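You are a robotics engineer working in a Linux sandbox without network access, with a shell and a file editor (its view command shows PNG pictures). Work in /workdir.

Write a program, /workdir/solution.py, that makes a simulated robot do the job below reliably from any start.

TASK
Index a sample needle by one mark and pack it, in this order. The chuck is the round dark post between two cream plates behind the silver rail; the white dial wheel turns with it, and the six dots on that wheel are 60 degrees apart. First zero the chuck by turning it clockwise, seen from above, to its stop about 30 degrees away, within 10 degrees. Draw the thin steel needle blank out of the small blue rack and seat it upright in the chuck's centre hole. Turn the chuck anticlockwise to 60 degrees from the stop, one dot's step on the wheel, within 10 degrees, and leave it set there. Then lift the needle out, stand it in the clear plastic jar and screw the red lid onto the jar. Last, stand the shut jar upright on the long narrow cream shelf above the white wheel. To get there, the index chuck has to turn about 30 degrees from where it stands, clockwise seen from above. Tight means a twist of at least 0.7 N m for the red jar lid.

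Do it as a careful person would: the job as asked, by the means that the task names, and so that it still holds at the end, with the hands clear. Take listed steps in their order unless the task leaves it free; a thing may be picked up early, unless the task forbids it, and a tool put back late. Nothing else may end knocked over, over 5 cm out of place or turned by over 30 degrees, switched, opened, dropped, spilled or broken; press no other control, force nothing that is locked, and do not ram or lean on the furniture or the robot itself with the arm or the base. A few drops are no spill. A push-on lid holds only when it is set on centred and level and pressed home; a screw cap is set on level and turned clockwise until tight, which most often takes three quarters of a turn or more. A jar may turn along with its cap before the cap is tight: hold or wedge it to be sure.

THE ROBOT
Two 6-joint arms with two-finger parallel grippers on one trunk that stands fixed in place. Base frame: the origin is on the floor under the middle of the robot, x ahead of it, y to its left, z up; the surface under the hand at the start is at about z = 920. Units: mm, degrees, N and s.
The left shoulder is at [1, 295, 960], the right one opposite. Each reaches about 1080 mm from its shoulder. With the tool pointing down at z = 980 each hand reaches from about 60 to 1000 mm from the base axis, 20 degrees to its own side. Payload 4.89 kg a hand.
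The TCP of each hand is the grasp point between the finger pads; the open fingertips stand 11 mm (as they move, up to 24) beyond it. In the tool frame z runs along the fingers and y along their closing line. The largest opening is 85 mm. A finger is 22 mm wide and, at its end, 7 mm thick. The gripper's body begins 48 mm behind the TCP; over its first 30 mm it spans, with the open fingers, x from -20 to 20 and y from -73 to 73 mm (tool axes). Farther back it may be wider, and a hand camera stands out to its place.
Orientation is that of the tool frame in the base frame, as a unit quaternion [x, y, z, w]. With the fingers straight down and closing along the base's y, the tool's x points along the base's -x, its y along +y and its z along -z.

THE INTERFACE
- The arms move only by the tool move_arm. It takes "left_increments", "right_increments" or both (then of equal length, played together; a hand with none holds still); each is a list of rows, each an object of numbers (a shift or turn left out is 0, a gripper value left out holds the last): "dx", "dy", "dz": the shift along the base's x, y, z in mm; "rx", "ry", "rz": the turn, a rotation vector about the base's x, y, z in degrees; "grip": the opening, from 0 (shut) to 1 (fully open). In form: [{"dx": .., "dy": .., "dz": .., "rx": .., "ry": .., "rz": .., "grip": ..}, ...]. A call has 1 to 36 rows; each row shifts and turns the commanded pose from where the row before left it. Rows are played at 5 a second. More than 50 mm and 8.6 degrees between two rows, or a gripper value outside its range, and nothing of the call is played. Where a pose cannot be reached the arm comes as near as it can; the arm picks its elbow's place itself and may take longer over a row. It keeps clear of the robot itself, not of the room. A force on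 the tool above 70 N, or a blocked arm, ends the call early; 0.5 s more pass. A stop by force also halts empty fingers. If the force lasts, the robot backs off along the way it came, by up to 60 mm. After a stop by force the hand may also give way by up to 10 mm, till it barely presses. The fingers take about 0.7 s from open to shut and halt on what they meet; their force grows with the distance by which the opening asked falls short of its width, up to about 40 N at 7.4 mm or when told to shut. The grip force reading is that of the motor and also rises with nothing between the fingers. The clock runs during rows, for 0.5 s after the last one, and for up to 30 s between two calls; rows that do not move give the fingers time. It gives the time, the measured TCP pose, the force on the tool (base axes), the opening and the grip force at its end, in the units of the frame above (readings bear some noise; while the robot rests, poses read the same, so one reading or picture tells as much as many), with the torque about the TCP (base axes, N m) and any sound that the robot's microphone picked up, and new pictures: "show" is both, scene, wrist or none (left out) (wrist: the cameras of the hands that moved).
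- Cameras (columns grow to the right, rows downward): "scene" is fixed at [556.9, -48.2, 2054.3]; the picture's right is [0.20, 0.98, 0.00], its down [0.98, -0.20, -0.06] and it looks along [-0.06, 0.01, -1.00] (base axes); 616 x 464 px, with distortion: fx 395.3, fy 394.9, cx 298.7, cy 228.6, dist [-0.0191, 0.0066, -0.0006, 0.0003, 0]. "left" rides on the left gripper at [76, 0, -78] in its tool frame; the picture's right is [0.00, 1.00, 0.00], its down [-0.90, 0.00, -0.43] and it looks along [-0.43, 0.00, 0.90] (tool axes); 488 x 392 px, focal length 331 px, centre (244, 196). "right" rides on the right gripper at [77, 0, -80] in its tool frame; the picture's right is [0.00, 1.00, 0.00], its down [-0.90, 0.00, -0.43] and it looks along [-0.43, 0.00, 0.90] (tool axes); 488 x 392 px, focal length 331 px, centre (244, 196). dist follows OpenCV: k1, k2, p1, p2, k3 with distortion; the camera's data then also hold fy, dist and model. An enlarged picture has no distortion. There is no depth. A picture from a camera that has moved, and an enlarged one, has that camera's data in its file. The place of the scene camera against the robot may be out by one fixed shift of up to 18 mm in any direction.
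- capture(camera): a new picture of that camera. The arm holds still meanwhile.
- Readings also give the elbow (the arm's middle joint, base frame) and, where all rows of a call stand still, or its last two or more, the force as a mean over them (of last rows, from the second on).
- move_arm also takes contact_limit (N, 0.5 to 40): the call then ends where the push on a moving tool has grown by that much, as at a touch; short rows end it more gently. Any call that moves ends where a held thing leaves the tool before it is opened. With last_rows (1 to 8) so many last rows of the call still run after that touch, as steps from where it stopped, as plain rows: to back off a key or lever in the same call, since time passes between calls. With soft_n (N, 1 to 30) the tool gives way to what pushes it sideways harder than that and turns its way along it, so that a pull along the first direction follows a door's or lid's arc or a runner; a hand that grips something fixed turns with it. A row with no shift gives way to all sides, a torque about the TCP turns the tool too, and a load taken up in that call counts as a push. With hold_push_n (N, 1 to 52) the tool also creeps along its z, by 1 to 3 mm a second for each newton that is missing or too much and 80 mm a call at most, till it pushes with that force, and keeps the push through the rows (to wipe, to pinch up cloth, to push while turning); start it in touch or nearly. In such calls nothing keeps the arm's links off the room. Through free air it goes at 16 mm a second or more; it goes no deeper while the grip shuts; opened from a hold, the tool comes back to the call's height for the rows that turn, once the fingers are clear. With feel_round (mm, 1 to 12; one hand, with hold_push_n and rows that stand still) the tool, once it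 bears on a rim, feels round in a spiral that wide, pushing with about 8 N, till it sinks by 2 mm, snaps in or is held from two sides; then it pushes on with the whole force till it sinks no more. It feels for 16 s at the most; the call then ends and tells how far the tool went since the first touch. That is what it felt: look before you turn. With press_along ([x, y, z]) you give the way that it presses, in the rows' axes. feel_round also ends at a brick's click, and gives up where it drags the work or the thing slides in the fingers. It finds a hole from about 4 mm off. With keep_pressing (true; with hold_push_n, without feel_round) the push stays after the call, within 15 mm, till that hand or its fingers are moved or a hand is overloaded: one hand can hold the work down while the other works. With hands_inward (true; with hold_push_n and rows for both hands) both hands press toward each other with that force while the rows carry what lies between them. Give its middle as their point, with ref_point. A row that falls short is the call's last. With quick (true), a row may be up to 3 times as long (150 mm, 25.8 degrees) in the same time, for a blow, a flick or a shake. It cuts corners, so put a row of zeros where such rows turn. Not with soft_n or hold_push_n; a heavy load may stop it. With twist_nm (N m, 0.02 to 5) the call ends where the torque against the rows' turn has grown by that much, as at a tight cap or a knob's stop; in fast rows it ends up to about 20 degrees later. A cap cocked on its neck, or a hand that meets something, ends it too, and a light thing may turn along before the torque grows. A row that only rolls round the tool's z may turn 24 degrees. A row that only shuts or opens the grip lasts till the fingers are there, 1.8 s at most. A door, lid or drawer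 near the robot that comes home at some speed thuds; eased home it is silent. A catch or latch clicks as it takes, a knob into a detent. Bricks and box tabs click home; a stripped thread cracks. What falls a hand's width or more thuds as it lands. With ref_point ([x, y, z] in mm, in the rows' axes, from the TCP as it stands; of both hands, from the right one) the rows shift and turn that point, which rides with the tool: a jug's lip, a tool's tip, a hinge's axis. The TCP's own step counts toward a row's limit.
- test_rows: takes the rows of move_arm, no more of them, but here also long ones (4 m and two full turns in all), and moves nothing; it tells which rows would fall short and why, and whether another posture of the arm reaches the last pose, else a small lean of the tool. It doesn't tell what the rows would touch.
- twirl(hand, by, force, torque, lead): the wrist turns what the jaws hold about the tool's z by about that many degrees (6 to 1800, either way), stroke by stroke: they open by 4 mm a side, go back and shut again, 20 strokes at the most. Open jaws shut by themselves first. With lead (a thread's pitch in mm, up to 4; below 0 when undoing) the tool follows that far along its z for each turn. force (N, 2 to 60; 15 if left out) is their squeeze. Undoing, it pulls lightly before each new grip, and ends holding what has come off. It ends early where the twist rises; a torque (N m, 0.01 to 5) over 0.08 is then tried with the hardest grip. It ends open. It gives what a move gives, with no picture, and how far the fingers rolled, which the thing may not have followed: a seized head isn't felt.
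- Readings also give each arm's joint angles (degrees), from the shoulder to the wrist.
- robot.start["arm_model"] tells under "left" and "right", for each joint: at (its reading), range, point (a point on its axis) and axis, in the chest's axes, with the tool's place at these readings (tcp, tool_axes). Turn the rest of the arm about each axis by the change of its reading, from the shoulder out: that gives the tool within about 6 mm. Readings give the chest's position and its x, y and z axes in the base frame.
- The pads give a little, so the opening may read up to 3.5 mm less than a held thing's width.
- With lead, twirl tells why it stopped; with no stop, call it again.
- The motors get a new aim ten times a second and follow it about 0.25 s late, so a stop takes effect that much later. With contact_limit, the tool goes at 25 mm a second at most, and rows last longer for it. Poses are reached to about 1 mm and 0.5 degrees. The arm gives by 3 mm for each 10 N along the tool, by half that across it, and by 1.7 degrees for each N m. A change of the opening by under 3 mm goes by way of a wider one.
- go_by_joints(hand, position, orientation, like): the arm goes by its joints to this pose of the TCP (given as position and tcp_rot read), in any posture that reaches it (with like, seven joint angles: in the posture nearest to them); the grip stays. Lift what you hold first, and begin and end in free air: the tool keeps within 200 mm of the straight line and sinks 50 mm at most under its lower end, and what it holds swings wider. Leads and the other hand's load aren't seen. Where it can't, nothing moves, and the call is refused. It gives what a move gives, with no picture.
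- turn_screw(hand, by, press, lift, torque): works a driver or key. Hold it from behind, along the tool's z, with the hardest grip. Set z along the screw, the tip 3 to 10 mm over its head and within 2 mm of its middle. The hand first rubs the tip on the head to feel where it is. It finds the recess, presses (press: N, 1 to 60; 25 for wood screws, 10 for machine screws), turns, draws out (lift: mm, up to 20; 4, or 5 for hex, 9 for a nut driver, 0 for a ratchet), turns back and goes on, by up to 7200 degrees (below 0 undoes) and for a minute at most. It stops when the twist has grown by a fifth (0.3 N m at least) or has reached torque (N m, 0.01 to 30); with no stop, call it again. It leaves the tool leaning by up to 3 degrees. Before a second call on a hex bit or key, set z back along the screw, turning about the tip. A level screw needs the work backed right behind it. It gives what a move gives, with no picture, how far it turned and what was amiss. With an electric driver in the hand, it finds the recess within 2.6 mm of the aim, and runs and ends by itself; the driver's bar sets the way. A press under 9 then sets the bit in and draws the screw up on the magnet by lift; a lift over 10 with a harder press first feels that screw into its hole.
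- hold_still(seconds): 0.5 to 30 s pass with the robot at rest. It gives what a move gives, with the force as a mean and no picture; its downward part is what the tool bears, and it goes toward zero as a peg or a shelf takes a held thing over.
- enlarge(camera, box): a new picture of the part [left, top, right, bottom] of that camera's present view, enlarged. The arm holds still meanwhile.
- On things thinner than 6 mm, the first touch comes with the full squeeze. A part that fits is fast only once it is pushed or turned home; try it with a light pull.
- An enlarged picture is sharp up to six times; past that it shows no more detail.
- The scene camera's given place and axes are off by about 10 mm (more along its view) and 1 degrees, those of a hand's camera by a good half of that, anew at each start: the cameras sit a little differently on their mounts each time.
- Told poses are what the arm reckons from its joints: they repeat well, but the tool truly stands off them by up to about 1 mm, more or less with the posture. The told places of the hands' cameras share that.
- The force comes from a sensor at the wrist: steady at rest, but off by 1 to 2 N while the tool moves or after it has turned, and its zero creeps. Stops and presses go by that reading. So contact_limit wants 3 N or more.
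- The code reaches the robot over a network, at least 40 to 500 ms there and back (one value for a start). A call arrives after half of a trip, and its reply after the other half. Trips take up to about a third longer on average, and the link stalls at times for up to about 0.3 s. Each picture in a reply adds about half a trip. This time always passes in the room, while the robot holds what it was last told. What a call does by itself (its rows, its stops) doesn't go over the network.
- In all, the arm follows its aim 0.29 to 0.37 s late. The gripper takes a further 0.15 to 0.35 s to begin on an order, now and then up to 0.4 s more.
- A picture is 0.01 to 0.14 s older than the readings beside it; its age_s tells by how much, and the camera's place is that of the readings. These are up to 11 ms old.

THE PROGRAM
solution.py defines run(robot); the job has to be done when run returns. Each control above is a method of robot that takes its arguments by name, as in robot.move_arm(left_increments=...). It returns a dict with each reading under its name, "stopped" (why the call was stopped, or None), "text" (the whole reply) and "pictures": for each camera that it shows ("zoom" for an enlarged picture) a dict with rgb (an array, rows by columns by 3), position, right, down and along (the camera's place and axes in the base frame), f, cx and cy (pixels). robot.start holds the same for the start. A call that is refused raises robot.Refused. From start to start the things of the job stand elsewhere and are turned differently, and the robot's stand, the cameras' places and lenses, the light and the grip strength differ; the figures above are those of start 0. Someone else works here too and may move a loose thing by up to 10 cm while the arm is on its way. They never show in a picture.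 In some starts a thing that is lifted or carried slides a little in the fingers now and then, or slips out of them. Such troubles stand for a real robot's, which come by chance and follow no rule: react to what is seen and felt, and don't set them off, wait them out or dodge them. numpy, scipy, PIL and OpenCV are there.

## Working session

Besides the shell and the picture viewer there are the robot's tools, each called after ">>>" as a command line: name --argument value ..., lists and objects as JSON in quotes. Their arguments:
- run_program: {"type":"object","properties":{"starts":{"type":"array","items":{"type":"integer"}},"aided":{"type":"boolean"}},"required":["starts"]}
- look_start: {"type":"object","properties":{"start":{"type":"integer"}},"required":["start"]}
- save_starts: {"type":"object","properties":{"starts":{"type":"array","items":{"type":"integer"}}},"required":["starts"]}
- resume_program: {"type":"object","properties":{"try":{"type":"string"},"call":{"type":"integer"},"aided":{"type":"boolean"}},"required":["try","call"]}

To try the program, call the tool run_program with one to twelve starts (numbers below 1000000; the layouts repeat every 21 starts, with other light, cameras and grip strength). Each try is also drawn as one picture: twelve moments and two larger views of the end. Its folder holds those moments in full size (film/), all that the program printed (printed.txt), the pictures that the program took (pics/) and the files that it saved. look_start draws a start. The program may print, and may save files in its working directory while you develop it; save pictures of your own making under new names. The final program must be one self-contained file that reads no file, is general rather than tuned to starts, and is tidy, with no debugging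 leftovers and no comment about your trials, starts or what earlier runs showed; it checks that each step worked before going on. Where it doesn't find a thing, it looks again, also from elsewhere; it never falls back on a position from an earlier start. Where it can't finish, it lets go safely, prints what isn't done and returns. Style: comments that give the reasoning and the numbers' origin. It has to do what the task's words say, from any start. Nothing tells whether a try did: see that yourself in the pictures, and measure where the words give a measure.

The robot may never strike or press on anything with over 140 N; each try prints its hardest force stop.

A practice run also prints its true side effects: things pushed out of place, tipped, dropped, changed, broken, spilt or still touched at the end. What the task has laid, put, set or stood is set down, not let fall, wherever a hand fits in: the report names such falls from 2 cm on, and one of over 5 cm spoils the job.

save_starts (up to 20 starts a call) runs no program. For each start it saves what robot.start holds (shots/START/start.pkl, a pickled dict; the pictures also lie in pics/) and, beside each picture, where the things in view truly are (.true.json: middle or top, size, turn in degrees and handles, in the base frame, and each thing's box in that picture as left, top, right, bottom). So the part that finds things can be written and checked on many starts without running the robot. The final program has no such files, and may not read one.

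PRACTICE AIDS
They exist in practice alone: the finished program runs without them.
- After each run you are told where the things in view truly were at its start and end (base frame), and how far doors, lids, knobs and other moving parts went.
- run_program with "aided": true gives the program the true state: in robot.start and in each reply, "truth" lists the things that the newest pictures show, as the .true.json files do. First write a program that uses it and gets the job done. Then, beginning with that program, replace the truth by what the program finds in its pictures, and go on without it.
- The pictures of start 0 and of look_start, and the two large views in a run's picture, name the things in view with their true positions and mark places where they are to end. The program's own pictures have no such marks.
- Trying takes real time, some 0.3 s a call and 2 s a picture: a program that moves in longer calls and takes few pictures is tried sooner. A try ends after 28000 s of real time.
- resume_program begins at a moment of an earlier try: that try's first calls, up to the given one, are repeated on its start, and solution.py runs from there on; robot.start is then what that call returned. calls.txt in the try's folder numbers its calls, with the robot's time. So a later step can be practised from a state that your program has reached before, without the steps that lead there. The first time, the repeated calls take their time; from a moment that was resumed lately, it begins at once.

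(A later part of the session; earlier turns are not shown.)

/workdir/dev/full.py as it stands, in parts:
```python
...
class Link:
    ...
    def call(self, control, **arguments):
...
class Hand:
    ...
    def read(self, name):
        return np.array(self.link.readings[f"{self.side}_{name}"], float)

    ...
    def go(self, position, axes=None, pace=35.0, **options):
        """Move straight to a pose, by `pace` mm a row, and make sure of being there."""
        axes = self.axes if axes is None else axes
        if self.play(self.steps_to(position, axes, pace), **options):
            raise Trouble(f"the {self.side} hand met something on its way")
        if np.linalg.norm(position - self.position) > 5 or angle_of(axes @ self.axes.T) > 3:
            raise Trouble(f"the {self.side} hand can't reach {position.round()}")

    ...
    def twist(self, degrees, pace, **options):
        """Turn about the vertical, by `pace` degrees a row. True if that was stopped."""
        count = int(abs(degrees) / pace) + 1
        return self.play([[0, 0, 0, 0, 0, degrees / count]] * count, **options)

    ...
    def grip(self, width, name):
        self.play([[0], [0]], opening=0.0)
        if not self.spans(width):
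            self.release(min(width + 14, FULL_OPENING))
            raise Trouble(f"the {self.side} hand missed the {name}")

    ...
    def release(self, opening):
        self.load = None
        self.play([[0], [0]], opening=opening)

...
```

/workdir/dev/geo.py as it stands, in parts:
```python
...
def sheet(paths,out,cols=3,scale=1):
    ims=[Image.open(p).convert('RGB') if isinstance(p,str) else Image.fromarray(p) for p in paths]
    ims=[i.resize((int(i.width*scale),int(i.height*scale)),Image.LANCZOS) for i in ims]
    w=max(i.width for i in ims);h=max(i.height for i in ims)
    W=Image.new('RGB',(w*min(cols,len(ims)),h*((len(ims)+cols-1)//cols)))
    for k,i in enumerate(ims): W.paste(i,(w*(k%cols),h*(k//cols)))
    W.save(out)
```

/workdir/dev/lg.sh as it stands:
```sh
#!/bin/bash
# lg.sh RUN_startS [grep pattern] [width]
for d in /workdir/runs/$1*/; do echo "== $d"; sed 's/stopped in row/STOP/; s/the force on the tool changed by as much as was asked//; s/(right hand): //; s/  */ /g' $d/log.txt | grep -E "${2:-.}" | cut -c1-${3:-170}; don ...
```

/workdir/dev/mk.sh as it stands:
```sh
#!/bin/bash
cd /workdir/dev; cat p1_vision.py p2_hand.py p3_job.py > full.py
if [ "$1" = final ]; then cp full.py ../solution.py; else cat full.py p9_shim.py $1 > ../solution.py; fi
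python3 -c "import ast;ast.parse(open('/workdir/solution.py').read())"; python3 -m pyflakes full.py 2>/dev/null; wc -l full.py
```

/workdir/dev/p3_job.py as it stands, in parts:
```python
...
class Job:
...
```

>>> run_program --starts '[2100,2101,2102,2105,2106,2107,2108,2109,2112,2113,2114,2115]'

```text
start 2100: the program ran to its end; ended at 341 s after 158 calls; force stops 0; side effects: none; picture: runs/025_start2100/film.png
truly, at the start (base frame, mm): index chuck middle [685.0, -183.0, 1006.0], turned to 30.0 degrees (shut 0.0, open 240.0); needle blank middle [366.0, 167.0, 986.0], turned -90.0 degrees; index chuck bore top [685.0, -183.0, 1000.0], turned -60.0 degrees; needle jar middle [459.0, 0.0, 994.0], turned 25.0 degrees; narrow feed shelf top [800.0, -40.0, 1078.0], turned -90.0 degrees; blue needle rack middle [400.0, 169.0, 942.0], turned 0.0 degrees; banded card pack middle [402.0, 295.0, 957.0], turned -90.0 degrees; red jar lid middle [380.0, -200.0, 927.0], turned -90.0 degrees; card holder middle [400.0, 295.0, 950.0], turned -90.0 degrees; needle pallet middle [711.0, -372.0, 1196.0], turned -90.0 degrees; needle pallet middle [710.0, -371.0, 1176.0], turned -90.0 degrees
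truly, at the end (base frame, mm): index chuck middle [685.0, -183.0, 1006.0], turned to 59.7 degrees (shut 0.0, open 240.0); needle blank middle [808.0, -35.0, 1141.0], turned 16.0 degrees; index chuck bore top [685.0, -183.0, 1000.0], turned -30.0 degrees; needle jar middle [802.0, -27.0, 1152.0], turned 11.0 degrees; narrow feed shelf top [800.0, -40.0, 1078.0], turned -90.0 degrees; blue needle rack middle [401.0, 169.0, 942.0], turned 0.0 degrees; banded card pack middle [402.0, 295.0, 957.0], turned -90.0 degrees; white index wheel middle [654.0, 18.0, 975.0], turned to 59.7 degrees (shut 0.0, open 240.0); red jar lid middle [802.0, -27.0, 1222.0], turned 166.0 degrees; card holder middle [400.0, 295.0, 950.0], turned -90.0 degrees
truly, parts that move: index chuck turns from 0 (shut) to 240 (open) degrees: 30 at the start, 0.2 to 59.7 on the way, 59.7 at the end; white index wheel turns from 0 (shut) to 240 (open) degrees: 30 at the start, 0.2 to 59.7 on the way, 59.7 at the end

start 2101: the program ran to its end; ended at 292 s after 163 calls; force stops 0; side effects: none; picture: runs/025_start2101/film.png
truly, at the start (base frame, mm): index chuck middle [685.0, -133.0, 1006.0], turned to 30.0 degrees (shut 0.0, open 240.0); needle blank middle [366.0, 202.0, 986.0], turned -90.0 degrees; index chuck bore top [685.0, -133.0, 1000.0], turned -60.0 degrees; needle jar middle [486.0, -3.0, 994.0], turned -132.0 degrees; narrow feed shelf top [800.0, 10.0, 1078.0], turned -90.0 degrees; blue needle rack middle [400.0, 204.0, 942.0], turned 0.0 degrees; red jar lid middle [380.0, -150.0, 927.0], turned -90.0 degrees; needle pallet middle [711.0, -322.0, 1196.0], turned -90.0 degrees; needle pallet middle [710.0, -321.0, 1176.0], turned -91.0 degrees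; needle pallet middle [711.0, -323.0, 1155.0], turned -90.0 degrees; banded card pack middle [402.0, 345.0, 957.0], turned -90.0 degrees; needle pallet middle [710.0, -322.0, 1135.0], turned -90.0 degrees
truly, at the end (base frame, mm): index chuck middle [685.0, -133.0, 1006.0], turned to 60.7 degrees (shut 0.0, open 240.0); needle blank middle [803.0, 9.0, 1141.0], turned -76.0 degrees; index chuck bore top [685.0, -133.0, 1000.0], turned -29.0 degrees; needle jar middle [803.0, 20.0, 1152.0], turned -147.0 degrees; narrow feed shelf top [800.0, 10.0, 1078.0], turned -90.0 degrees; banded card pack middle [402.0, 345.0, 957.0], turned -90.0 degrees; card holder middle [400.0, 345.0, 950.0], turned -90.0 degrees; blue needle rack middle [400.0, 203.0, 942.0], turned 0.0 degrees; red jar lid middle [803.0, 20.0, 1222.0], turned 172.0 degrees; white index wheel middle [654.0, 68.0, 975.0], turned to 60.7 degrees (shut 0.0, open 240.0)
truly, parts that move: index chuck turns from 0 (shut) to 240 (open) degrees: 30 at the start, 0 to 60.7 on the way, 60.7 at the end; white index wheel turns from 0 (shut) to 240 (open) degrees: 30 at the start, 0 to 60.7 on the way, 60.7 at the end

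start 2102: the program ran to its end; ended at 369 s after 180 calls; force stops 0; side effects: none; picture: runs/025_start2102/film.png
truly, at the start (base frame, mm): index chuck middle [685.0, -133.0, 1006.0], turned to 30.0 degrees (shut 0.0, open 240.0); needle blank middle [366.0, 109.0, 986.0], turned -90.0 degrees; index chuck bore top [685.0, -133.0, 1000.0], turned -60.0 degrees; needle jar middle [328.0, -66.0, 994.0], turned -30.0 degrees; narrow feed shelf top [800.0, 10.0, 1078.0], turned -90.0 degrees; blue needle rack middle [400.0, 111.0, 942.0], turned 0.0 degrees; needle pallet middle [711.0, -322.0, 1196.0], turned -90.0 degrees; needle pallet middle [710.0, -321.0, 1176.0], turned -90.0 degrees; needle pallet middle [711.0, -323.0, 1155.0], turned -89.0 degrees; needle pallet middle [710.0, -322.0, 1135.0], turned -90.0 degrees; needle pallet middle [711.0, -321.0, 1114.0], turned -91.0 degrees; banded card pack middle [402.0, 345.0, 957.0], turned -90.0 degrees; white index wheel middle [654.0, 68.0, 975.0], turned to 30.0 degrees (shut 0.0, open 240.0); needle pallet middle [710.0, -323.0, 1094.0], turned -90.0 degrees; card holder middle [400.0, 345.0, 950.0], turned -90.0 degrees; red jar lid middle [380.0, -150.0, 927.0], turned -90.0 degrees
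truly, at the end (base frame, mm): index chuck middle [685.0, -133.0, 1006.0], turned to 60.9 degrees (shut 0.0, open 240.0); needle blank middle [352.0, -15.0, 983.0], turned -64.0 degrees; index chuck bore top [685.0, -133.0, 1000.0], turned -29.0 degrees; needle jar middle [345.0, -24.0, 994.0], turned -35.0 degrees; narrow feed shelf top [800.0, 10.0, 1078.0], turned -90.0 degrees; red jar lid middle [345.0, -24.0, 1064.0], turned 177.0 degrees; blue needle rack middle [401.0, 111.0, 942.0], turned 0.0 degrees; needle pallet middle [711.0, -322.0, 1196.0], turned -90.0 degrees; needle pallet middle [710.0, -321.0, 1176.0], turned -90.0 degrees; white index wheel middle [654.0, 68.0, 975.0], turned to 60.9 degrees (shut 0.0, open 240.0); needle pallet middle [711.0, -323.0, 1155.0], turned -89.0 degrees; needle pallet middle [710.0, -322.0, 1135.0], turned -90.0 degrees; needle pallet middle [711.0, -321.0, 1114.0], turned -91.0 degrees; banded card pack middle [402.0, 345.0, 957.0], turned -90.0 degrees; needle pallet middle [710.0, -323.0, 1094.0], turned -90.0 degrees; needle pallet middle [711.0, -322.0, 1073.0], turned -90.0 degrees
truly, parts that move: index chuck turns from 0 (shut) to 240 (open) degrees: 30 at the start, 0.4 to 60.9 on the way, 60.9 at the end; white index wheel turns from 0 (shut) to 240 (open) degrees: 30 at the start, 0.4 to 60.9 on the way, 60.9 at the end
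Stopped: the jar is not to be seen. Not done: screwing the lid on; standing the jar on the shelf

start 2105: the program ran to its end; ended at 394 s after 183 calls; force stops 0; side effects: none; picture: runs/025_start2105/film.png
truly, at the start (base frame, mm): index chuck middle [685.0, -183.0, 1006.0], turned to 30.0 degrees (shut 0.0, open 240.0); needle blank middle [366.0, 140.0, 986.0], turned -90.0 degrees; index chuck bore top [685.0, -183.0, 1000.0], turned -60.0 degrees; needle jar middle [460.0, -161.0, 994.0], turned -113.0 degrees; narrow feed shelf top [800.0, -40.0, 1078.0], turned -90.0 degrees; blue needle rack middle [400.0, 142.0, 942.0], turned 0.0 degrees; needle pallet middle [711.0, -372.0, 1196.0], turned -90.0 degrees; needle pallet middle [710.0, -371.0, 1176.0], turned -90.0 degrees; needle pallet middle [711.0, -373.0, 1155.0], turned -89.0 degrees; needle pallet middle [710.0, -372.0, 1135.0], turned -90.0 degrees; red jar lid middle [380.0, -200.0, 927.0], turned -90.0 degrees; banded card pack middle [402.0, 295.0, 957.0], turned -90.0 degrees; needle pallet middle [711.0, -371.0, 1114.0], turned -91.0 degrees; needle pallet middle [710.0, -373.0, 1094.0], turned -90.0 degrees; card holder middle [400.0, 295.0, 950.0], turned -90.0 degrees; white index wheel middle [654.0, 18.0, 975.0], turned to 30.0 degrees (shut 0.0, open 240.0)
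truly, at the end (base frame, mm): index chuck middle [685.0, -183.0, 1006.0], turned to 61.1 degrees (shut 0.0, open 240.0); needle blank middle [793.0, -19.0, 1141.0], turned -80.0 degrees; index chuck bore top [685.0, -183.0, 1000.0], turned -29.0 degrees; needle jar middle [795.0, -28.0, 1152.0], turned -135.0 degrees; narrow feed shelf top [800.0, -40.0, 1078.0], turned -90.0 degrees; blue needle rack middle [400.0, 142.0, 942.0], turned 0.0 degrees; banded card pack middle [402.0, 295.0, 957.0], turned -90.0 degrees; red jar lid middle [795.0, -28.0, 1222.0], turned 165.0 degrees; white index wheel middle [654.0, 18.0, 975.0], turned to 61.1 degrees (shut 0.0, open 240.0); card holder middle [400.0, 295.0, 950.0], turned -90.0 degrees
truly, parts that move: index chuck turns from 0 (shut) to 240 (open) degrees: 30 at the start, 0.5 to 61.1 on the way, 61.1 at the end; white index wheel turns from 0 (shut) to 240 (open) degrees: 30 at the start, 0.5 to 61.1 on the way, 61.1 at the end

start 2106: the program ran to its end; ended at 314 s after 178 calls; force stops 0; side effects: none; picture: runs/025_start2106/film.png
truly, at the start (base frame, mm): index chuck middle [685.0, -133.0, 1006.0], turned to 30.0 degrees (shut 0.0, open 240.0); needle blank middle [366.0, 205.0, 986.0], turned -90.0 degrees; index chuck bore top [685.0, -133.0, 1000.0], turned -60.0 degrees; needle jar middle [487.0, -7.0, 994.0], turned 88.0 degrees; narrow feed shelf top [800.0, 10.0, 1078.0], turned -90.0 degrees; needle pallet middle [711.0, -322.0, 1196.0], turned -90.0 degrees; needle pallet middle [710.0, -321.0, 1176.0], turned -91.0 degrees; needle pallet middle [711.0, -323.0, 1155.0], turned -90.0 degrees; needle pallet middle [710.0, -322.0, 1135.0], turned -90.0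 degrees; blue needle rack middle [400.0, 207.0, 942.0], turned 0.0 degrees; needle pallet middle [711.0, -321.0, 1114.0], turned -91.0 degrees; red jar lid middle [380.0, -150.0, 927.0], turned -90.0 degrees; needle pallet middle [710.0, -323.0, 1094.0], turned -90.0 degrees; needle pallet middle [711.0, -322.0, 1073.0], turned -90.0 degrees; needle pallet middle [710.0, -321.0, 1053.0], turned -91.0 degrees; banded card pack middle [402.0, 345.0, 957.0], turned -90.0 degrees
truly, at the end (base frame, mm): index chuck middle [685.0, -133.0, 1006.0], turned to 60.0 degrees (shut 0.0, open 240.0); needle blank middle [791.0, 34.0, 1141.0], turned -77.0 degrees; index chuck bore top [685.0, -133.0, 1000.0], turned -30.0 degrees; needle jar middle [799.0, 26.0, 1152.0], turned 73.0 degrees; banded card pack middle [402.0, 345.0, 957.0], turned -90.0 degrees; card holder middle [400.0, 345.0, 950.0], turned -90.0 degrees; blue needle rack middle [400.0, 207.0, 942.0], turned 0.0 degrees; red jar lid middle [799.0, 26.0, 1222.0], turned 173.0 degrees; white index wheel middle [654.0, 68.0, 975.0], turned to 60.0 degrees (shut 0.0, open 240.0)
truly, parts that move: index chuck turns from 0 (shut) to 240 (open) degrees: 30 at the start, 0.3 to 60 on the way, 60 at the end; white index wheel turns from 0 (shut) to 240 (open) degrees: 30 at the start, 0.3 to 60 on the way, 60 at the end

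start 2107: the program ran to its end; ended at 323 s after 173 calls; force stops 0; side effects: none; picture: runs/025_start2107/film.png
truly, at the start (base frame, mm): index chuck middle [685.0, -133.0, 1006.0], turned to 30.0 degrees (shut 0.0, open 240.0); needle blank middle [366.0, 125.0, 986.0], turned -90.0 degrees; index chuck bore top [685.0, -133.0, 1000.0], turned -60.0 degrees; needle jar middle [488.0, -180.0, 994.0], turned -124.0 degrees; narrow feed shelf top [800.0, 10.0, 1078.0], turned -90.0 degrees; blue needle rack middle [400.0, 127.0, 942.0], turned 0.0 degrees; needle pallet middle [711.0, -322.0, 1196.0], turned -90.0 degrees; needle pallet middle [710.0, -321.0, 1176.0], turned -91.0 degrees; needle pallet middle [711.0, -323.0, 1155.0], turned -90.0 degrees; banded card pack middle [402.0, 345.0, 957.0], turned -90.0 degrees; needle pallet middle [710.0, -322.0, 1135.0], turned -90.0 degrees; white index wheel middle [654.0, 68.0, 975.0], turned to 30.0 degrees (shut 0.0, open 240.0); card holder middle [400.0, 345.0, 950.0], turned -90.0 degrees; needle pallet middle [711.0, -321.0, 1114.0], turned -91.0 degrees; red jar lid middle [380.0, -150.0, 927.0], turned -90.0 degrees; needle pallet middle [710.0, -323.0, 1094.0], turned -90.0 degrees
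truly, at the end (base frame, mm): index chuck middle [685.0, -133.0, 1006.0], turned to 60.3 degrees (shut 0.0, open 240.0); needle blank middle [809.0, 18.0, 1141.0], turned -78.0 degrees; index chuck bore top [685.0, -133.0, 1000.0], turned -30.0 degrees; needle jar middle [798.0, 19.0, 1152.0], turned -135.0 degrees; blue needle rack middle [400.0, 127.0, 942.0], turned 0.0 degrees; banded card pack middle [402.0, 345.0, 957.0], turned -90.0 degrees; card holder middle [400.0, 345.0, 950.0], turned -90.0 degrees; red jar lid middle [798.0, 19.0, 1222.0], turned -178.0 degrees; white index wheel middle [654.0, 68.0, 975.0], turned to 60.3 degrees (shut 0.0, open 240.0)
truly, parts that move: index chuck turns from 0 (shut) to 240 (open) degrees: 30 at the start, 0.3 to 60.3 on the way, 60.3 at the end; white index wheel turns from 0 (shut) to 240 (open) degrees: 30 at the start, 0.3 to 60.3 on the way, 60.3 at the end

start 2108: the program ran to its end; ended at 74 s after 45 calls; force stops 0; side effects: none; picture: runs/025_start2108/film.png
truly, at the start (base frame, mm): index chuck middle [685.0, -133.0, 1006.0], turned to 30.0 degrees (shut 0.0, open 240.0); needle blank middle [401.0, 148.0, 986.0], turned -90.0 degrees; index chuck bore top [685.0, -133.0, 1000.0], turned -60.0 degrees; needle jar middle [460.0, 18.0, 994.0], turned 148.0 degrees; narrow feed shelf top [800.0, 10.0, 1078.0], turned -90.0 degrees; blue needle rack middle [435.0, 150.0, 942.0], turned 0.0 degrees; banded card pack middle [402.0, 345.0, 957.0], turned -90.0 degrees; card holder middle [400.0, 345.0, 950.0], turned -90.0 degrees; red jar lid middle [380.0, -150.0, 927.0], turned -90.0 degrees; needle pallet middle [711.0, -322.0, 1196.0], turned -90.0 degrees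; white index wheel middle [654.0, 68.0, 975.0], turned to 30.0 degrees (shut 0.0, open 240.0); needle pallet middle [710.0, -321.0, 1176.0], turned -91.0 degrees; needle pallet middle [711.0, -323.0, 1155.0], turned -90.0 degrees; needle pallet middle [710.0, -322.0, 1135.0], turned -90.0 degrees
truly, at the end (base frame, mm): index chuck middle [685.0, -133.0, 1006.0], turned to 0.7 degrees (shut 0.0, open 240.0); needle blank middle [374.0, 66.0, 922.0], turned -100.0 degrees; index chuck bore top [685.0, -133.0, 1000.0], turned -89.0 degrees; needle jar middle [460.0, 18.0, 994.0], turned 148.0 degrees; narrow feed shelf top [800.0, 10.0, 1078.0], turned -90.0 degrees; white index wheel middle [654.0, 68.0, 975.0], turned to 0.7 degrees (shut 0.0, open 240.0); red jar lid middle [380.0, -150.0, 927.0], turned -90.0 degrees; needle pallet middle [711.0, -322.0, 1196.0], turned -90.0 degrees; needle pallet middle [710.0, -321.0, 1176.0], turned -91.0 degrees; needle pallet middle [711.0, -323.0, 1155.0], turned -90.0 degrees; needle pallet middle [710.0, -322.0, 1135.0], turned -90.0 degrees; blue needle rack middle [435.0, 150.0, 942.0], turned 0.0 degrees; needle pallet middle [711.0, -321.0, 1114.0], turned -91.0 degrees; needle pallet middle [710.0, -323.0, 1094.0], turned -90.0 degrees; needle pallet middle [711.0, -322.0, 1073.0], turned -90.0 degrees; needle pallet middle [710.0, -321.0, 1053.0], turned -91.0 degrees
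truly, parts that move: index chuck turns from 0 (shut) to 240 (open) degrees: 30 at the start, 0.7 to 30 on the way, 0.7 at the end; white index wheel turns from 0 (shut) to 240 (open) degrees: 30 at the start, 0.7 to 30 on the way, 0.7 at the end
Stopped: what the right hand held has slipped out. Not done: seating the needle in the chuck; indexing the chuck; standing the needle in the jar; screwing the lid on; standing the jar on the shelf

start 2109: the program ran to its end; ended at 342 s after 192 calls; force stops 0; side effects: none; picture: runs/025_start2109/film.png
truly, at the start (base frame, mm): index chuck middle [685.0, -133.0, 1006.0], turned to 30.0 degrees (shut 0.0, open 240.0); needle blank middle [366.0, 220.0, 986.0], turned -90.0 degrees; index chuck bore top [685.0, -133.0, 1000.0], turned -60.0 degrees; needle jar middle [398.0, 104.0, 994.0], turned 128.0 degrees; narrow feed shelf top [800.0, 10.0, 1078.0], turned -90.0 degrees; blue needle rack middle [400.0, 222.0, 942.0], turned 0.0 degrees; red jar lid middle [380.0, -150.0, 927.0], turned -90.0 degrees; banded card pack middle [402.0, 345.0, 957.0], turned -90.0 degrees; card holder middle [400.0, 345.0, 950.0], turned -90.0 degrees; needle pallet middle [711.0, -322.0, 1196.0], turned -90.0 degrees; white index wheel middle [654.0, 68.0, 975.0], turned to 30.0 degrees (shut 0.0, open 240.0); needle pallet middle [710.0, -321.0, 1176.0], turned -91.0 degrees; needle pallet middle [711.0, -323.0, 1155.0], turned -90.0 degrees; needle pallet middle [710.0, -322.0, 1135.0], turned -90.0 degrees; needle pallet middle [711.0, -321.0, 1114.0], turned -91.0 degrees; needle pallet middle [710.0, -323.0, 1094.0], turned -90.0 degrees
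truly, at the end (base frame, mm): index chuck middle [685.0, -133.0, 1006.0], turned to 60.0 degrees (shut 0.0, open 240.0); needle blank middle [797.0, 15.0, 1141.0], turned 8.0 degrees; index chuck bore top [685.0, -133.0, 1000.0], turned -30.0 degrees; needle jar middle [803.0, 23.0, 1152.0], turned 104.0 degrees; narrow feed shelf top [800.0, 10.0, 1078.0], turned -90.0 degrees; red jar lid middle [803.0, 23.0, 1222.0], turned 164.0 degrees; needle pallet middle [711.0, -322.0, 1196.0], turned -90.0 degrees; needle pallet middle [710.0, -321.0, 1176.0], turned -91.0 degrees; white index wheel middle [654.0, 68.0, 975.0], turned to 60.0 degrees (shut 0.0, open 240.0); needle pallet middle [711.0, -323.0, 1155.0], turned -90.0 degrees; needle pallet middle [710.0, -322.0, 1135.0], turned -90.0 degrees; needle pallet middle [711.0, -321.0, 1114.0], turned -91.0 degrees; banded card pack middle [402.0, 345.0, 957.0], turned -90.0 degrees; needle pallet middle [710.0, -323.0, 1094.0], turned -90.0 degrees; needle pallet middle [711.0, -322.0, 1073.0], turned -90.0 degrees; card holder middle [400.0, 345.0, 950.0], turned -90.0 degrees
truly, parts that move: index chuck turns from 0 (shut) to 240 (open) degrees: 30 at the start, 0.4 to 60 on the way, 60 at the end; white index wheel turns from 0 (shut) to 240 (open) degrees: 30 at the start, 0.4 to 60 on the way, 60 at the end
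Stopped: the shut jar is not to be seen. Not done: standing the jar on the shelf

start 2112: the program ran to its end; ended at 151 s after 80 calls; force stops 0; side effects: none; picture: runs/025_start2112/film.png
truly, at the start (base frame, mm): index chuck middle [685.0, -133.0, 1006.0], turned to 30.0 degrees (shut 0.0, open 240.0); needle blank middle [366.0, 111.0, 986.0], turned -90.0 degrees; index chuck bore top [685.0, -133.0, 1000.0], turned -60.0 degrees; needle jar middle [441.0, 9.0, 994.0], turned -31.0 degrees; narrow feed shelf top [800.0, 10.0, 1078.0], turned -90.0 degrees; blue needle rack middle [400.0, 113.0, 942.0], turned 0.0 degrees; red jar lid middle [380.0, -150.0, 927.0], turned -90.0 degrees; white index wheel middle [654.0, 68.0, 975.0], turned to 30.0 degrees (shut 0.0, open 240.0); banded card pack middle [402.0, 345.0, 957.0], turned -90.0 degrees; needle pallet middle [711.0, -322.0, 1196.0], turned -90.0 degrees; needle pallet middle [710.0, -321.0, 1176.0], turned -91.0 degrees; card holder middle [400.0, 345.0, 950.0], turned -90.0 degrees; needle pallet middle [711.0, -323.0, 1155.0], turned -90.0 degrees; needle pallet middle [710.0, -322.0, 1135.0], turned -90.0 degrees; needle pallet middle [711.0, -321.0, 1114.0], turned -91.0 degrees
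truly, at the end (base frame, mm): index chuck middle [685.0, -133.0, 1006.0], turned to 61.1 degrees (shut 0.0, open 240.0); needle blank middle [684.0, -135.0, 1059.0], turned 13.0 degrees; index chuck bore top [685.0, -133.0, 1000.0], turned -29.0 degrees; needle jar middle [441.0, 9.0, 994.0], turned -31.0 degrees; narrow feed shelf top [800.0, 10.0, 1078.0], turned -90.0 degrees; needle pallet middle [710.0, -321.0, 1176.0], turned -91.0 degrees; needle pallet middle [711.0, -322.0, 1196.0], turned -90.0 degrees; needle pallet middle [711.0, -323.0, 1155.0], turned -90.0 degrees; needle pallet middle [710.0, -322.0, 1135.0], turned -90.0 degrees; needle pallet middle [711.0, -321.0, 1114.0], turned -91.0 degrees; needle pallet middle [710.0, -323.0, 1094.0], turned -90.0 degrees; needle pallet middle [711.0, -322.0, 1073.0], turned -90.0 degrees; needle pallet middle [710.0, -321.0, 1053.0], turned -91.0 degrees; needle pallet middle [711.0, -323.0, 1033.0], turned -90.0 degrees; needle pallet middle [710.0, -322.0, 1012.0], turned -90.0 degrees; needle pallet middle [711.0, -321.0, 992.0], turned -91.0 degrees
truly, parts that move: index chuck turns from 0 (shut) to 240 (open) degrees: 30 at the start, 0.3 to 61.1 on the way, 61.1 at the end; white index wheel turns from 0 (shut) to 240 (open) degrees: 30 at the start, 0.3 to 61.1 on the way, 61.1 at the end
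Stopped: what the right hand held has slipped out. Not done: standing the needle in the jar; screwing the lid on; standing the jar on the shelf

start 2113: the program ran to its end; ended at 305 s after 170 calls; force stops 0; side effects: none; picture: runs/025_start2113/film.png
truly, at the start (base frame, mm): index chuck middle [685.0, -133.0, 1006.0], turned to 30.0 degrees (shut 0.0, open 240.0); needle blank middle [366.0, 117.0, 986.0], turned -90.0 degrees; index chuck bore top [685.0, -133.0, 1000.0], turned -60.0 degrees; needle jar middle [359.0, 29.0, 994.0], turned -104.0 degrees; narrow feed shelf top [800.0, 10.0, 1078.0], turned -90.0 degrees; blue needle rack middle [400.0, 119.0, 942.0], turned 0.0 degrees; red jar lid middle [380.0, -150.0, 927.0], turned -90.0 degrees; needle pallet middle [711.0, -322.0, 1196.0], turned -90.0 degrees; needle pallet middle [710.0, -321.0, 1176.0], turned -90.0 degrees; needle pallet middle [711.0, -323.0, 1155.0], turned -89.0 degrees; banded card pack middle [402.0, 345.0, 957.0], turned -90.0 degrees
truly, at the end (base frame, mm): index chuck middle [685.0, -133.0, 1006.0], turned to 59.4 degrees (shut 0.0, open 240.0); needle blank middle [807.0, 19.0, 1141.0], turned -89.0 degrees; index chuck bore top [685.0, -133.0, 1000.0], turned -31.0 degrees; needle jar middle [804.0, 29.0, 1152.0], turned -130.0 degrees; narrow feed shelf top [800.0, 10.0, 1078.0], turned -90.0 degrees; blue needle rack middle [400.0, 119.0, 942.0], turned 0.0 degrees; banded card pack middle [402.0, 345.0, 957.0], turned -90.0 degrees; card holder middle [400.0, 345.0, 950.0], turned -90.0 degrees; red jar lid middle [804.0, 29.0, 1222.0], turned 157.0 degrees; white index wheel middle [654.0, 68.0, 975.0], turned to 59.4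 degrees (shut 0.0, open 240.0)
truly, parts that move: index chuck turns from 0 (shut) to 240 (open) degrees: 30 at the start, 0.1 to 59.4 on the way, 59.4 at the end; white index wheel turns from 0 (shut) to 240 (open) degrees: 30 at the start, 0.1 to 59.4 on the way, 59.4 at the end

start 2114: the program ran to its end; ended at 276 s after 167 calls; force stops 0; side effects: none; picture: runs/025_start2114/film.png
truly, at the start (base frame, mm): index chuck middle [685.0, -133.0, 1006.0], turned to 30.0 degrees (shut 0.0, open 240.0); needle blank middle [440.0, 148.0, 986.0], turned -90.0 degrees; index chuck bore top [685.0, -133.0, 1000.0], turned -60.0 degrees; needle jar middle [452.0, -60.0, 994.0], turned 2.0 degrees; narrow feed shelf top [800.0, 10.0, 1078.0], turned -90.0 degrees; blue needle rack middle [474.0, 150.0, 942.0], turned 0.0 degrees; white index wheel middle [654.0, 68.0, 975.0], turned to 30.0 degrees (shut 0.0, open 240.0); red jar lid middle [380.0, -150.0, 927.0], turned -90.0 degrees; banded card pack middle [402.0, 345.0, 957.0], turned -90.0 degrees; needle pallet middle [711.0, -322.0, 1196.0], turned -90.0 degrees; needle pallet middle [710.0, -321.0, 1176.0], turned -90.0 degrees; card holder middle [400.0, 345.0, 950.0], turned -90.0 degrees; needle pallet middle [711.0, -323.0, 1155.0], turned -89.0 degrees
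truly, at the end (base frame, mm): index chuck middle [685.0, -133.0, 1006.0], turned to 60.3 degrees (shut 0.0, open 240.0); needle blank middle [457.0, -69.0, 983.0], turned -61.0 degrees; index chuck bore top [685.0, -133.0, 1000.0], turned -30.0 degrees; needle jar middle [451.0, -60.0, 994.0], turned -3.0 degrees; narrow feed shelf top [800.0, 10.0, 1078.0], turned -90.0 degrees; red jar lid middle [451.0, -60.0, 1064.0], turned -178.0 degrees; blue needle rack middle [474.0, 150.0, 942.0], turned 0.0 degrees; white index wheel middle [654.0, 68.0, 975.0], turned to 60.3 degrees (shut 0.0, open 240.0); needle pallet middle [710.0, -321.0, 1053.0], turned -90.0 degrees; needle pallet middle [711.0, -322.0, 1073.0], turned -90.0 degrees; needle pallet middle [710.0, -323.0, 1094.0], turned -90.0 degrees; needle pallet middle [711.0, -321.0, 1114.0], turned -91.0 degrees; needle pallet middle [710.0, -322.0, 1135.0], turned -90.0 degrees; needle pallet middle [711.0, -323.0, 1033.0], turned -90.0 degrees; needle pallet middle [710.0, -322.0, 1012.0], turned -90.0 degrees; banded card pack middle [402.0, 345.0, 957.0], turned -90.0 degrees
truly, parts that move: index chuck turns from 0 (shut) to 240 (open) degrees: 30 at the start, 0.3 to 60.3 on the way, 60.3 at the end; white index wheel turns from 0 (shut) to 240 (open) degrees: 30 at the start, 0.3 to 60.3 on the way, 60.3 at the end
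Stopped: the shut jar has moved. Not done: standing the jar on the shelf

start 2115: the program ran to its end; ended at 346 s after 170 calls; force stops 0; side effects: none; picture: runs/025_start2115/film.png
truly, at the start (base frame, mm): index chuck middle [685.0, -133.0, 1006.0], turned to 30.0 degrees (shut 0.0, open 240.0); needle blank middle [366.0, 116.0, 986.0], turned -90.0 degrees; index chuck bore top [685.0, -133.0, 1000.0], turned -60.0 degrees; needle jar middle [311.0, 25.0, 994.0], turned 172.0 degrees; narrow feed shelf top [800.0, 10.0, 1078.0], turned -90.0 degrees; red jar lid middle [380.0, -150.0, 927.0], turned -90.0 degrees; needle pallet middle [711.0, -322.0, 1196.0], turned -90.0 degrees; blue needle rack middle [400.0, 118.0, 942.0], turned 0.0 degrees; needle pallet middle [710.0, -321.0, 1176.0], turned -91.0 degrees; needle pallet middle [711.0, -323.0, 1155.0], turned -90.0 degrees; needle pallet middle [710.0, -322.0, 1135.0], turned -90.0 degrees; needle pallet middle [711.0, -321.0, 1114.0], turned -91.0 degrees; needle pallet middle [710.0, -323.0, 1094.0], turned -90.0 degrees; needle pallet middle [711.0, -322.0, 1073.0], turned -90.0 degrees
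truly, at the end (base frame, mm): index chuck middle [685.0, -133.0, 1006.0], turned to 60.7 degrees (shut 0.0, open 240.0); needle blank middle [784.0, 26.0, 1141.0], turned -77.0 degrees; index chuck bore top [685.0, -133.0, 1000.0], turned -29.0 degrees; needle jar middle [794.0, 21.0, 1152.0], turned 156.0 degrees; narrow feed shelf top [800.0, 10.0, 1078.0], turned -90.0 degrees; blue needle rack middle [400.0, 118.0, 942.0], turned 0.0 degrees; banded card pack middle [402.0, 345.0, 957.0], turned -90.0 degrees; card holder middle [400.0, 345.0, 950.0], turned -90.0 degrees; red jar lid middle [794.0, 21.0, 1222.0], turned 162.0 degrees; white index wheel middle [654.0, 68.0, 975.0], turned to 60.7 degrees (shut 0.0, open 240.0)
truly, parts that move: index chuck turns from 0 (shut) to 240 (open) degrees: 30 at the start, 0.1 to 60.7 on the way, 60.7 at the end; white index wheel turns from 0 (shut) to 240 (open) degrees: 30 at the start, 0.1 to 60.7 on the way, 60.7 at the end
```

```bash
cd /workdir/dev; ./lg.sh 025 "TROUBLE|seat_needle>feel|shut_jar>feel|first touch|STOP 4 it|tighten [01]" 125 | sed 's/F\[[^]]*\] Mz [-0-9.]* //; s/j6 [-0-9]* //; s/it sank and bears.*/sank/; s#/workdir/runs/##'
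```

```text
== 025_start2100/
48 103.3s seat_needle>feel r [ 686.7 -183.1 1132.1] o3.2 STOP 32 
120 248.4s shut_jar>feel r [ 463.2 0.5 1092.5] o50.8 STOP 10 
122 255.4s shut_jar r [ 461.3 -0.9 1084.1] o50.8 STOP 4 sank
 = tighten 1.09
== 025_start2101/
51 88.5s seat_needle>feel r [ 685.3 -133.5 1132.4] o3.2 STOP 33 
123 210.3s shut_jar>feel r [ 484.8 -5.2 1093. ] o50.4 STOP 10 
125 217.1s shut_jar r [ 485.1 -2.6 1084.5] o50.4 STOP 4 sank
 = tighten 0.85
== 025_start2102/
49 103.3s seat_needle>feel r [ 684.7 -132.7 1131.6] o3.1 STOP 34 
132 272.4s shut_jar>feel r [ 347.2 -24.7 1092.8] o50.4 STOP 9 
134 278.6s shut_jar r [ 346.1 -26.2 1084.4] o50.4 STOP 4 sank
 = tighten 0.74
!!! TROUBLE the lid took only 0.74 N m
!!! TROUBLE the jar is not to be seen
!!! TROUBLE the jar is not to be seen
== 025_start2105/
52 107.5s seat_needle>feel r [ 684.4 -183.5 1131.6] o3.2 STOP 32 
135 274.2s shut_jar>feel r [ 480.8 -120.9 1084.7] o50.0 STOP 14 
137 292.5s shut_jar r [ 479.4 -121.7 1084.9] o50.0 {'the right tool went since the first touch
 = tighten 0.76
!!! TROUBLE the shut jar has moved
== 025_start2106/
52 87.2s seat_needle>feel r [ 681.7 -134.8 1171.5] o3.2 STOP 12 
58 98.8s seat_needle>feel r [ 683.4 -133.5 1131.7] o3.2 STOP 26 
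130 221.6s shut_jar>feel r [ 485.4 -7.6 1093.3] o49.9 STOP 10 
132 226.8s shut_jar r [ 486.2 -8.9 1084.4] o49.9 STOP 4 sank
 = tighten 1.18
!!! TROUBLE the shut jar has moved
== 025_start2107/
49 89.5s seat_needle>feel r [ 684.9 -134. 1131.6] o3.1 STOP 32 
132 235.0s shut_jar>feel r [ 488.8 -208.9 1093. ] o49.9 STOP 10 
134 240.7s shut_jar r [ 491.9 -210.4 1084.4] o49.9 STOP 4 sank
 = tighten 1.11
== 025_start2108/
!!! TROUBLE what the right hand held has slipped out
== 025_start2109/
50 89.5s seat_needle>feel r [ 683.2 -133.3 1132.1] o3.3 STOP 33 
133 238.4s shut_jar>feel r [ 428.2 93.9 1093. ] o50.8 STOP 10 
135 243.2s shut_jar r [ 429.6 94.2 1084.6] o50.8 STOP 4 sank
 = tighten 1.06
!!! TROUBLE the jar does not stand on the shelf
!!! TROUBLE the shut jar is not to be seen
!!! TROUBLE the shut jar is not to be seen
== 025_start2112/
48 91.3s seat_needle>feel r [ 684.9 -131.7 1132.6] o3.1 STOP 32 
!!! TROUBLE what the right hand held has slipped out
== 025_start2113/
48 82.2s seat_needle>feel r [ 686.3 -133.9 1132.6] o3.1 STOP 33 
131 215.4s shut_jar>feel r [ 381. 17. 1083.1] o50.4 STOP 15 
133 232.7s shut_jar r [ 380.3 18.7 1083.2] o50.4 {'the right tool went since the first touch
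 = tighten 0.82
== 025_start2114/
49 84.1s seat_needle>feel r [ 685.7 -133. 1132.9] o3.2 STOP 33 
121 199.9s shut_jar>feel r [ 450.6 -60.3 1092.3] o50.4 STOP 10 
123 205.0s shut_jar r [ 452.8 -60.6 1084.1] o50.4 STOP 4 sank
 = tighten 0.97
!!! TROUBLE the shut jar has moved
!!! TROUBLE the shut jar has moved
!!! TROUBLE the shut jar has moved
== 025_start2115/
48 96.8s seat_needle>feel r [ 685.2 -132. 1131.2] o3.2 STOP 32 
131 256.6s shut_jar>feel r [ 370.5 6.1 1092.2] o50.4 STOP 10 
133 262.6s shut_jar r [ 372.9 5.7 1083.6] o50.4 STOP 4 sank
 = tighten 0.86
```

```bash
cd /workdir/dev && for s in 2100 2101 2102 2105 2106 2113 2115; do echo -n "$s: "; grep -E "screw_down|tighten" ../runs/025_start$s/log.txt | sed -E 's/.*(screw|tighten)[^[]*\[[^]]* ([0-9.]+) *\].*Mz ([-0-9.]+) o([0-9.]+) j6 ([-0-9]+)(.{0,6}).*/\5:\3\6/' | tr -s ' \n' ' '; echo; done; python3 - <<'EOF'
import glob
from geo import *
import full as F
fs=[]
for s,n in ((2114,-1),(2109,None),(2106,None),(2100,None)):
    f=sorted(glob.glob(f'/workdir/runs/025_start{s}/pics/*_right.png'));print(s,[x[-13:-10] for x in f[-14:]])
EOF
./lg.sh 025_start2114 . 120 | tail -8
```

```text
2100: 18:-0.01 85:0.25 92:-0.06 stopp 93:0.12 94:0.64 94:0.68 96:0.73 97:0.77 98:0.83 99:0.89 100:0.91 101:0.98 101:-0.07 101:-0.11 = tighten 1.09 
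2101: 18:0.1 85:0.13 stopp 86:0.46 87:0.52 88:0.58 89:0.62 90:0.67 91:0.69 92:0.75 93:0.82 94:0.85 95:0.9 96:0.95 97:0.97 97:0.15 97:0.12 = tighten 0.85 
2102: 18:0.14 86:0.17 stopp 87:0.51 88:0.55 89:0.6 90:0.62 90:0.66 92:0.7 93:0.76 94:0.79 94:0.85 95:0.85 96:0.9 98:0.84 98:0.16 98:0.16 = tighten 0.74 
2105: 16:0.0 84:0.29 92:0.0 stopp 92:0.3 94:0.68 95:0.74 96:0.73 97:0.73 98:0.63 99:0.6 100:0.48 101:0.41 102:0.49 103:0.56 104:0.52 104:-0.02 104:-0.02 = tighten 0.76 
2106: 17:-0.13 84:0.04 92:-0.34 stopp 92:-0.16 94:0.35 94:0.47 96:0.5 97:0.56 98:0.6 98:0.65 99:0.68 100:0.76 101:0.77 102:0.81 103:0.85 104:-0.34 104:-0.33 = tighten 1.18 
2113: 19:0.15 86:0.16 stopp 86:0.43 88:0.56 89:0.63 90:0.67 91:0.72 92:0.78 93:0.8 94:0.85 95:0.91 96:0.94 96:0.97 97:0.17 97:0.15 = tighten 0.82 
2115: 19:0.08 86:0.12 stopp 86:0.44 87:0.5 88:0.54 90:0.6 90:0.63 91:0.69 92:0.73 94:0.78 94:0.84 96:0.88 97:0.96 97:0.12 97:0.1 = tighten 0.86 
2114 ['117', '119', '127', '142', '146', '148', '150', '178', '181', '186', '189', '193', '197', '198']
2109 ['166', '192', '195', '204', '207', '209', '211', '214', '216', '219', '221', '223', '225', '226']
2106 ['114', '127', '129', '131', '139', '154', '158', '160', '162', '192', '195', '200', '203', '212']
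2100 ['041', '042', '105', '118', '120', '122', '130', '146', '149', '151', '154', '180', '183', '193']
 find_shut_jar [450.4 -59.6 920. ] 
163 274.5s shelve_jar r [ 402.4 -70.9 1149.5] F[ 1.2 -2.2 -1.9] Mz 0.26 o85.1 j6 18 
164 276.1s shelve_jar r [ 402. -71.6 1080. ] F[ 1.2 -1.7 -1.5] Mz 0.21 o85.1 j6 18 
165 shelve_jar>expect_lid capture
!!! TROUBLE the shut jar has moved
166 capture
167 capture
real 452
```

```bash
cd /workdir/dev && ./lg.sh 025_start2105 "hold_jar|screw_down|tighten|shut_jar" 110 | sed -n '4,40p'; python3 - <<'EOF'
from geo import *
sheet(['/workdir/runs/025_start2114/pics/197_right.png','/workdir/runs/025_start2109/pics/195_right.png','/workdir/runs/025_start2109/pics/204_right.png','/workdir/runs/025_start2100/pics/130_right.png','/workdir/runs/025_start2100/pics/146_right.png','/workdir/runs/025_start2100/pics/149_right.png','/workdir/runs/025_start2100/pics/151_right.png','/workdir/runs/025_start2100/pics/154_right.png'],'m.png',4,.75)
EOF
```

```text
114 230.2s shut_jar>take_lid r [ 379.6 -200.1 985.5] F[-0.2 -0.1 -0.1] Mz 0.0 o72.4 j6 1 
116 233.8s shut_jar>take_lid r [ 380.5 -200.3 945.4] F[-0.1 0.4 0.5] Mz 0.02 o72.4 j6 1 
118 shut_jar>take_lid capture
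119 239.2s shut_jar>take_lid r [ 381.1 -200.7 1169.5] F[ 0.3 -0.1 -0.3] Mz 0.01 o50.0 j6 1 
120 241.5s shut_jar>hold_jar r [ 531.2 -120.8 1169.9] F[-0.1 0. 0. ] Mz 0.02 o50.0 j6 19 
121 hold_jar>confirm enlarge
122 247.4s hold_jar>swing_left l [ 212.2 110.3 1302.5] F[ 6.1 1.4 -6.5] Mz -0.76 o85.3 j6 0 
123 250.4s shut_jar>hold_jar l [ 423.1 -54.7 1170.6] F[ 5.2 1.7 -5.8] Mz -0.74 o85.3 j6 -2 
124 252.6s shut_jar>hold_jar l [ 436.7 -69.4 1025. ] F[ 5.7 1.4 -5.6] Mz -0.76 o85.3 j6 -2 
125 hold_jar>confirm enlarge
126 255.4s shut_jar>hold_jar l [ 474.9 -114.6 1017. ] F[ 5.8 1.9 -5.9] Mz -0.82 o85.3 j6 -2 
127 257.6s hold_jar>grip l [ 474.9 -114.5 1017.1] F[ 5.4 1.6 -6.2] Mz -0.76 o59.6 j6 -2 
129 265.3s shut_jar r [ 431.2 -124.7 1143.4] F[-2.3 1. -1.2] Mz 0.01 o50.0 j6 -161 
130 shut_jar>confirm enlarge
131 shut_jar capture
132 268.1s shut_jar r [ 481.1 -121.7 1137.8] F[-2.8 1.1 -1.3] Mz 0.02 o50.0 j6 -163 
133 269.9s shut_jar r [ 480. -121. 1105.3] F[-2.3 1. -1. ] Mz 0.04 o50.0 j6 -163 
134 shut_jar capture
135 274.2s shut_jar>feel r [ 480.8 -120.9 1084.7] F[0. 0. 0.5] Mz 0.01 o50.0 j6 -163 STOP 14 
136 shut_jar capture
137 292.5s shut_jar r [ 479.4 -121.7 1084.9] F[4.3 0.8 7.3] Mz 0.04 o50.0 j6 -162 {'the right tool went since 
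138 shut_jar capture
139 300.4s screw_down>twist r [ 479.6 -121.8 1082.5] F[7.7 0.8 6.1] Mz 0.0 o50.0 j6 16 
140 308.7s screw_down>twist r [ 479.4 -121.3 1081.8] F[ 7.9 -1.4 7.7] Mz 0.29 o50.0 j6 84 
141 310.8s screw_down>twist r [ 479.3 -121.2 1081.9] F[ 4.5 -1. 2.2] Mz 0.0 o50.0 j6 92 STOP 5 the torque grew
142 312.3s tighten>twist r [ 479.2 -121.4 1081.8] F[ 4. -2.4 2. ] Mz 0.3 o50.0 j6 92 
143 313.9s tighten>twist r [ 478.9 -121.5 1081.9] F[ 3.8 -2.6 2.5] Mz 0.68 o50.0 j6 94 
144 315.4s tighten>twist r [ 478.7 -121.4 1081.8] F[ 4.2 -2.3 1.9] Mz 0.74 o50.0 j6 95 
145 316.8s tighten>twist r [ 478.7 -121.2 1081.8] F[ 4.3 -1.5 1.9] Mz 0.73 o50.0 j6 96 
146 318.2s tighten>twist r [ 478.8 -121.2 1081.8] F[ 3.5 -1.9 1.8] Mz 0.73 o50.0 j6 97 
147 319.7s tighten>twist r [ 479. -121.3 1081.9] F[ 2.9 -0.1 1.7] Mz 0.63 o50.0 j6 98 
148 321.1s tighten>twist r [ 478.7 -121.1 1081.8] F[ 3.2 -1. 1.5] Mz 0.6 o50.0 j6 99 
149 322.6s tighten>twist r [ 479.1 -121.3 1081.9] F[2.6 0.1 2.2] Mz 0.48 o50.0 j6 100 
150 324.0s tighten>twist r [ 478.9 -121.1 1081.8] F[ 3.2 -0.4 1.8] Mz 0.41 o50.0 j6 101 
151 325.4s tighten>twist r [ 479. -121.3 1081.8] F[ 3.6 -1.3 1.8] Mz 0.49 o50.0 j6 102 
152 326.9s tighten>twist r [ 478.9 -121.2 1081.9] F[ 3.5 -1.6 2.3] Mz 0.56 o50.0 j6 103 
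153 328.3s tighten>twist r [ 478.8 -121. 1081.9] F[ 4. -1.2 2. ] Mz 0.52 o50.0 j6 104 
```

View /workdir/dev/m.png

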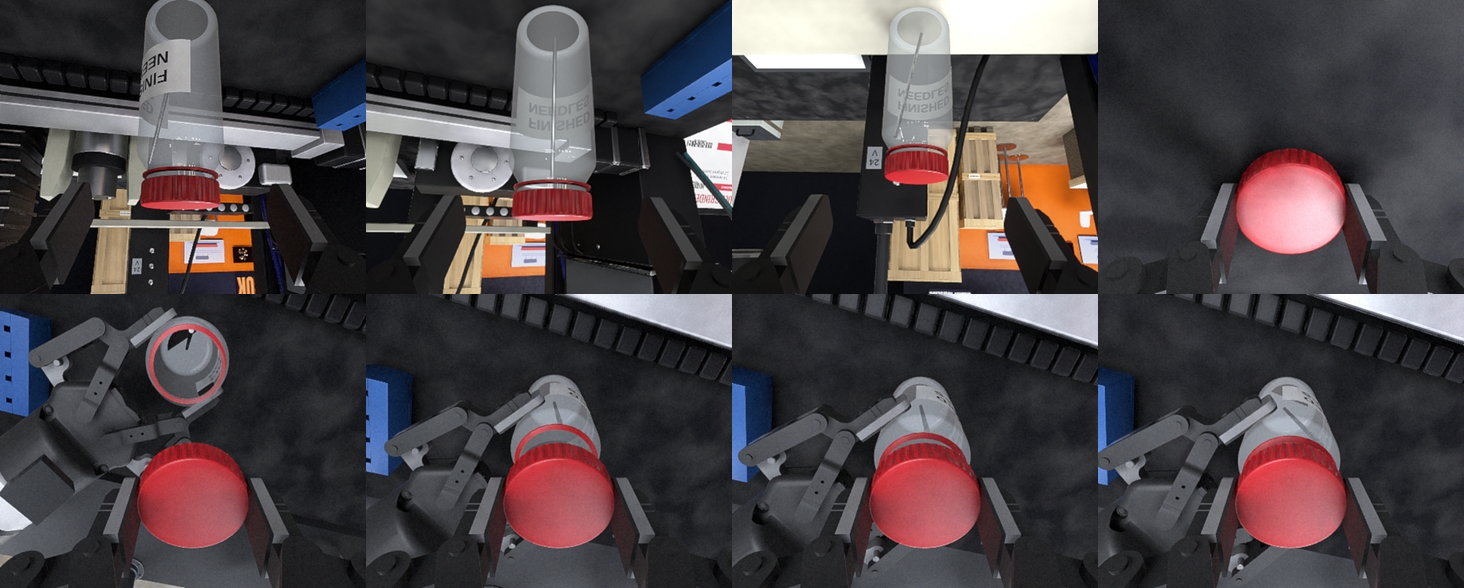

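```bash
cd /workdir/dev && cat > x1.py <<'EOF'

RESUME=('025_start2105',140)
def _run(robot):
    j=Job(robot);h=j.right;l=j.left;h.load=None
    def T(tag):
        r=robot.capture(camera='right');d={t['name']:t for t in r['truth']}
        print(tag,'j6',round(float(h.read('joint angles')[6])),'M',h.read('moment')[2],l.read('moment')[2],'G',h.read('grip_force'),l.read('grip_force'),'lid',d['red jar lid']['yaw'],'jar',d['needle jar']['yaw'])
    T('a')
    for k in range(8):
        h.twist(-3,2.);T('t')
    p=h.position;h.release(60.);T('rel');h.go(p-8*Z);h.grip(51,'lid');T('grip')
    for k in range(6):
        h.twist(-3,2.);T('t')
    h.release(60.);T('rel')
    r=h.link.call('twirl',hand='right',by=40,force=60,torque=1.2,lead=3.0);T('twirl');print([x for x in r['text'].split('\n') if not x.startswith(('left_','right_','chest'))])
EOF
./mk.sh x1.py
```

```text
1020 full.py
```

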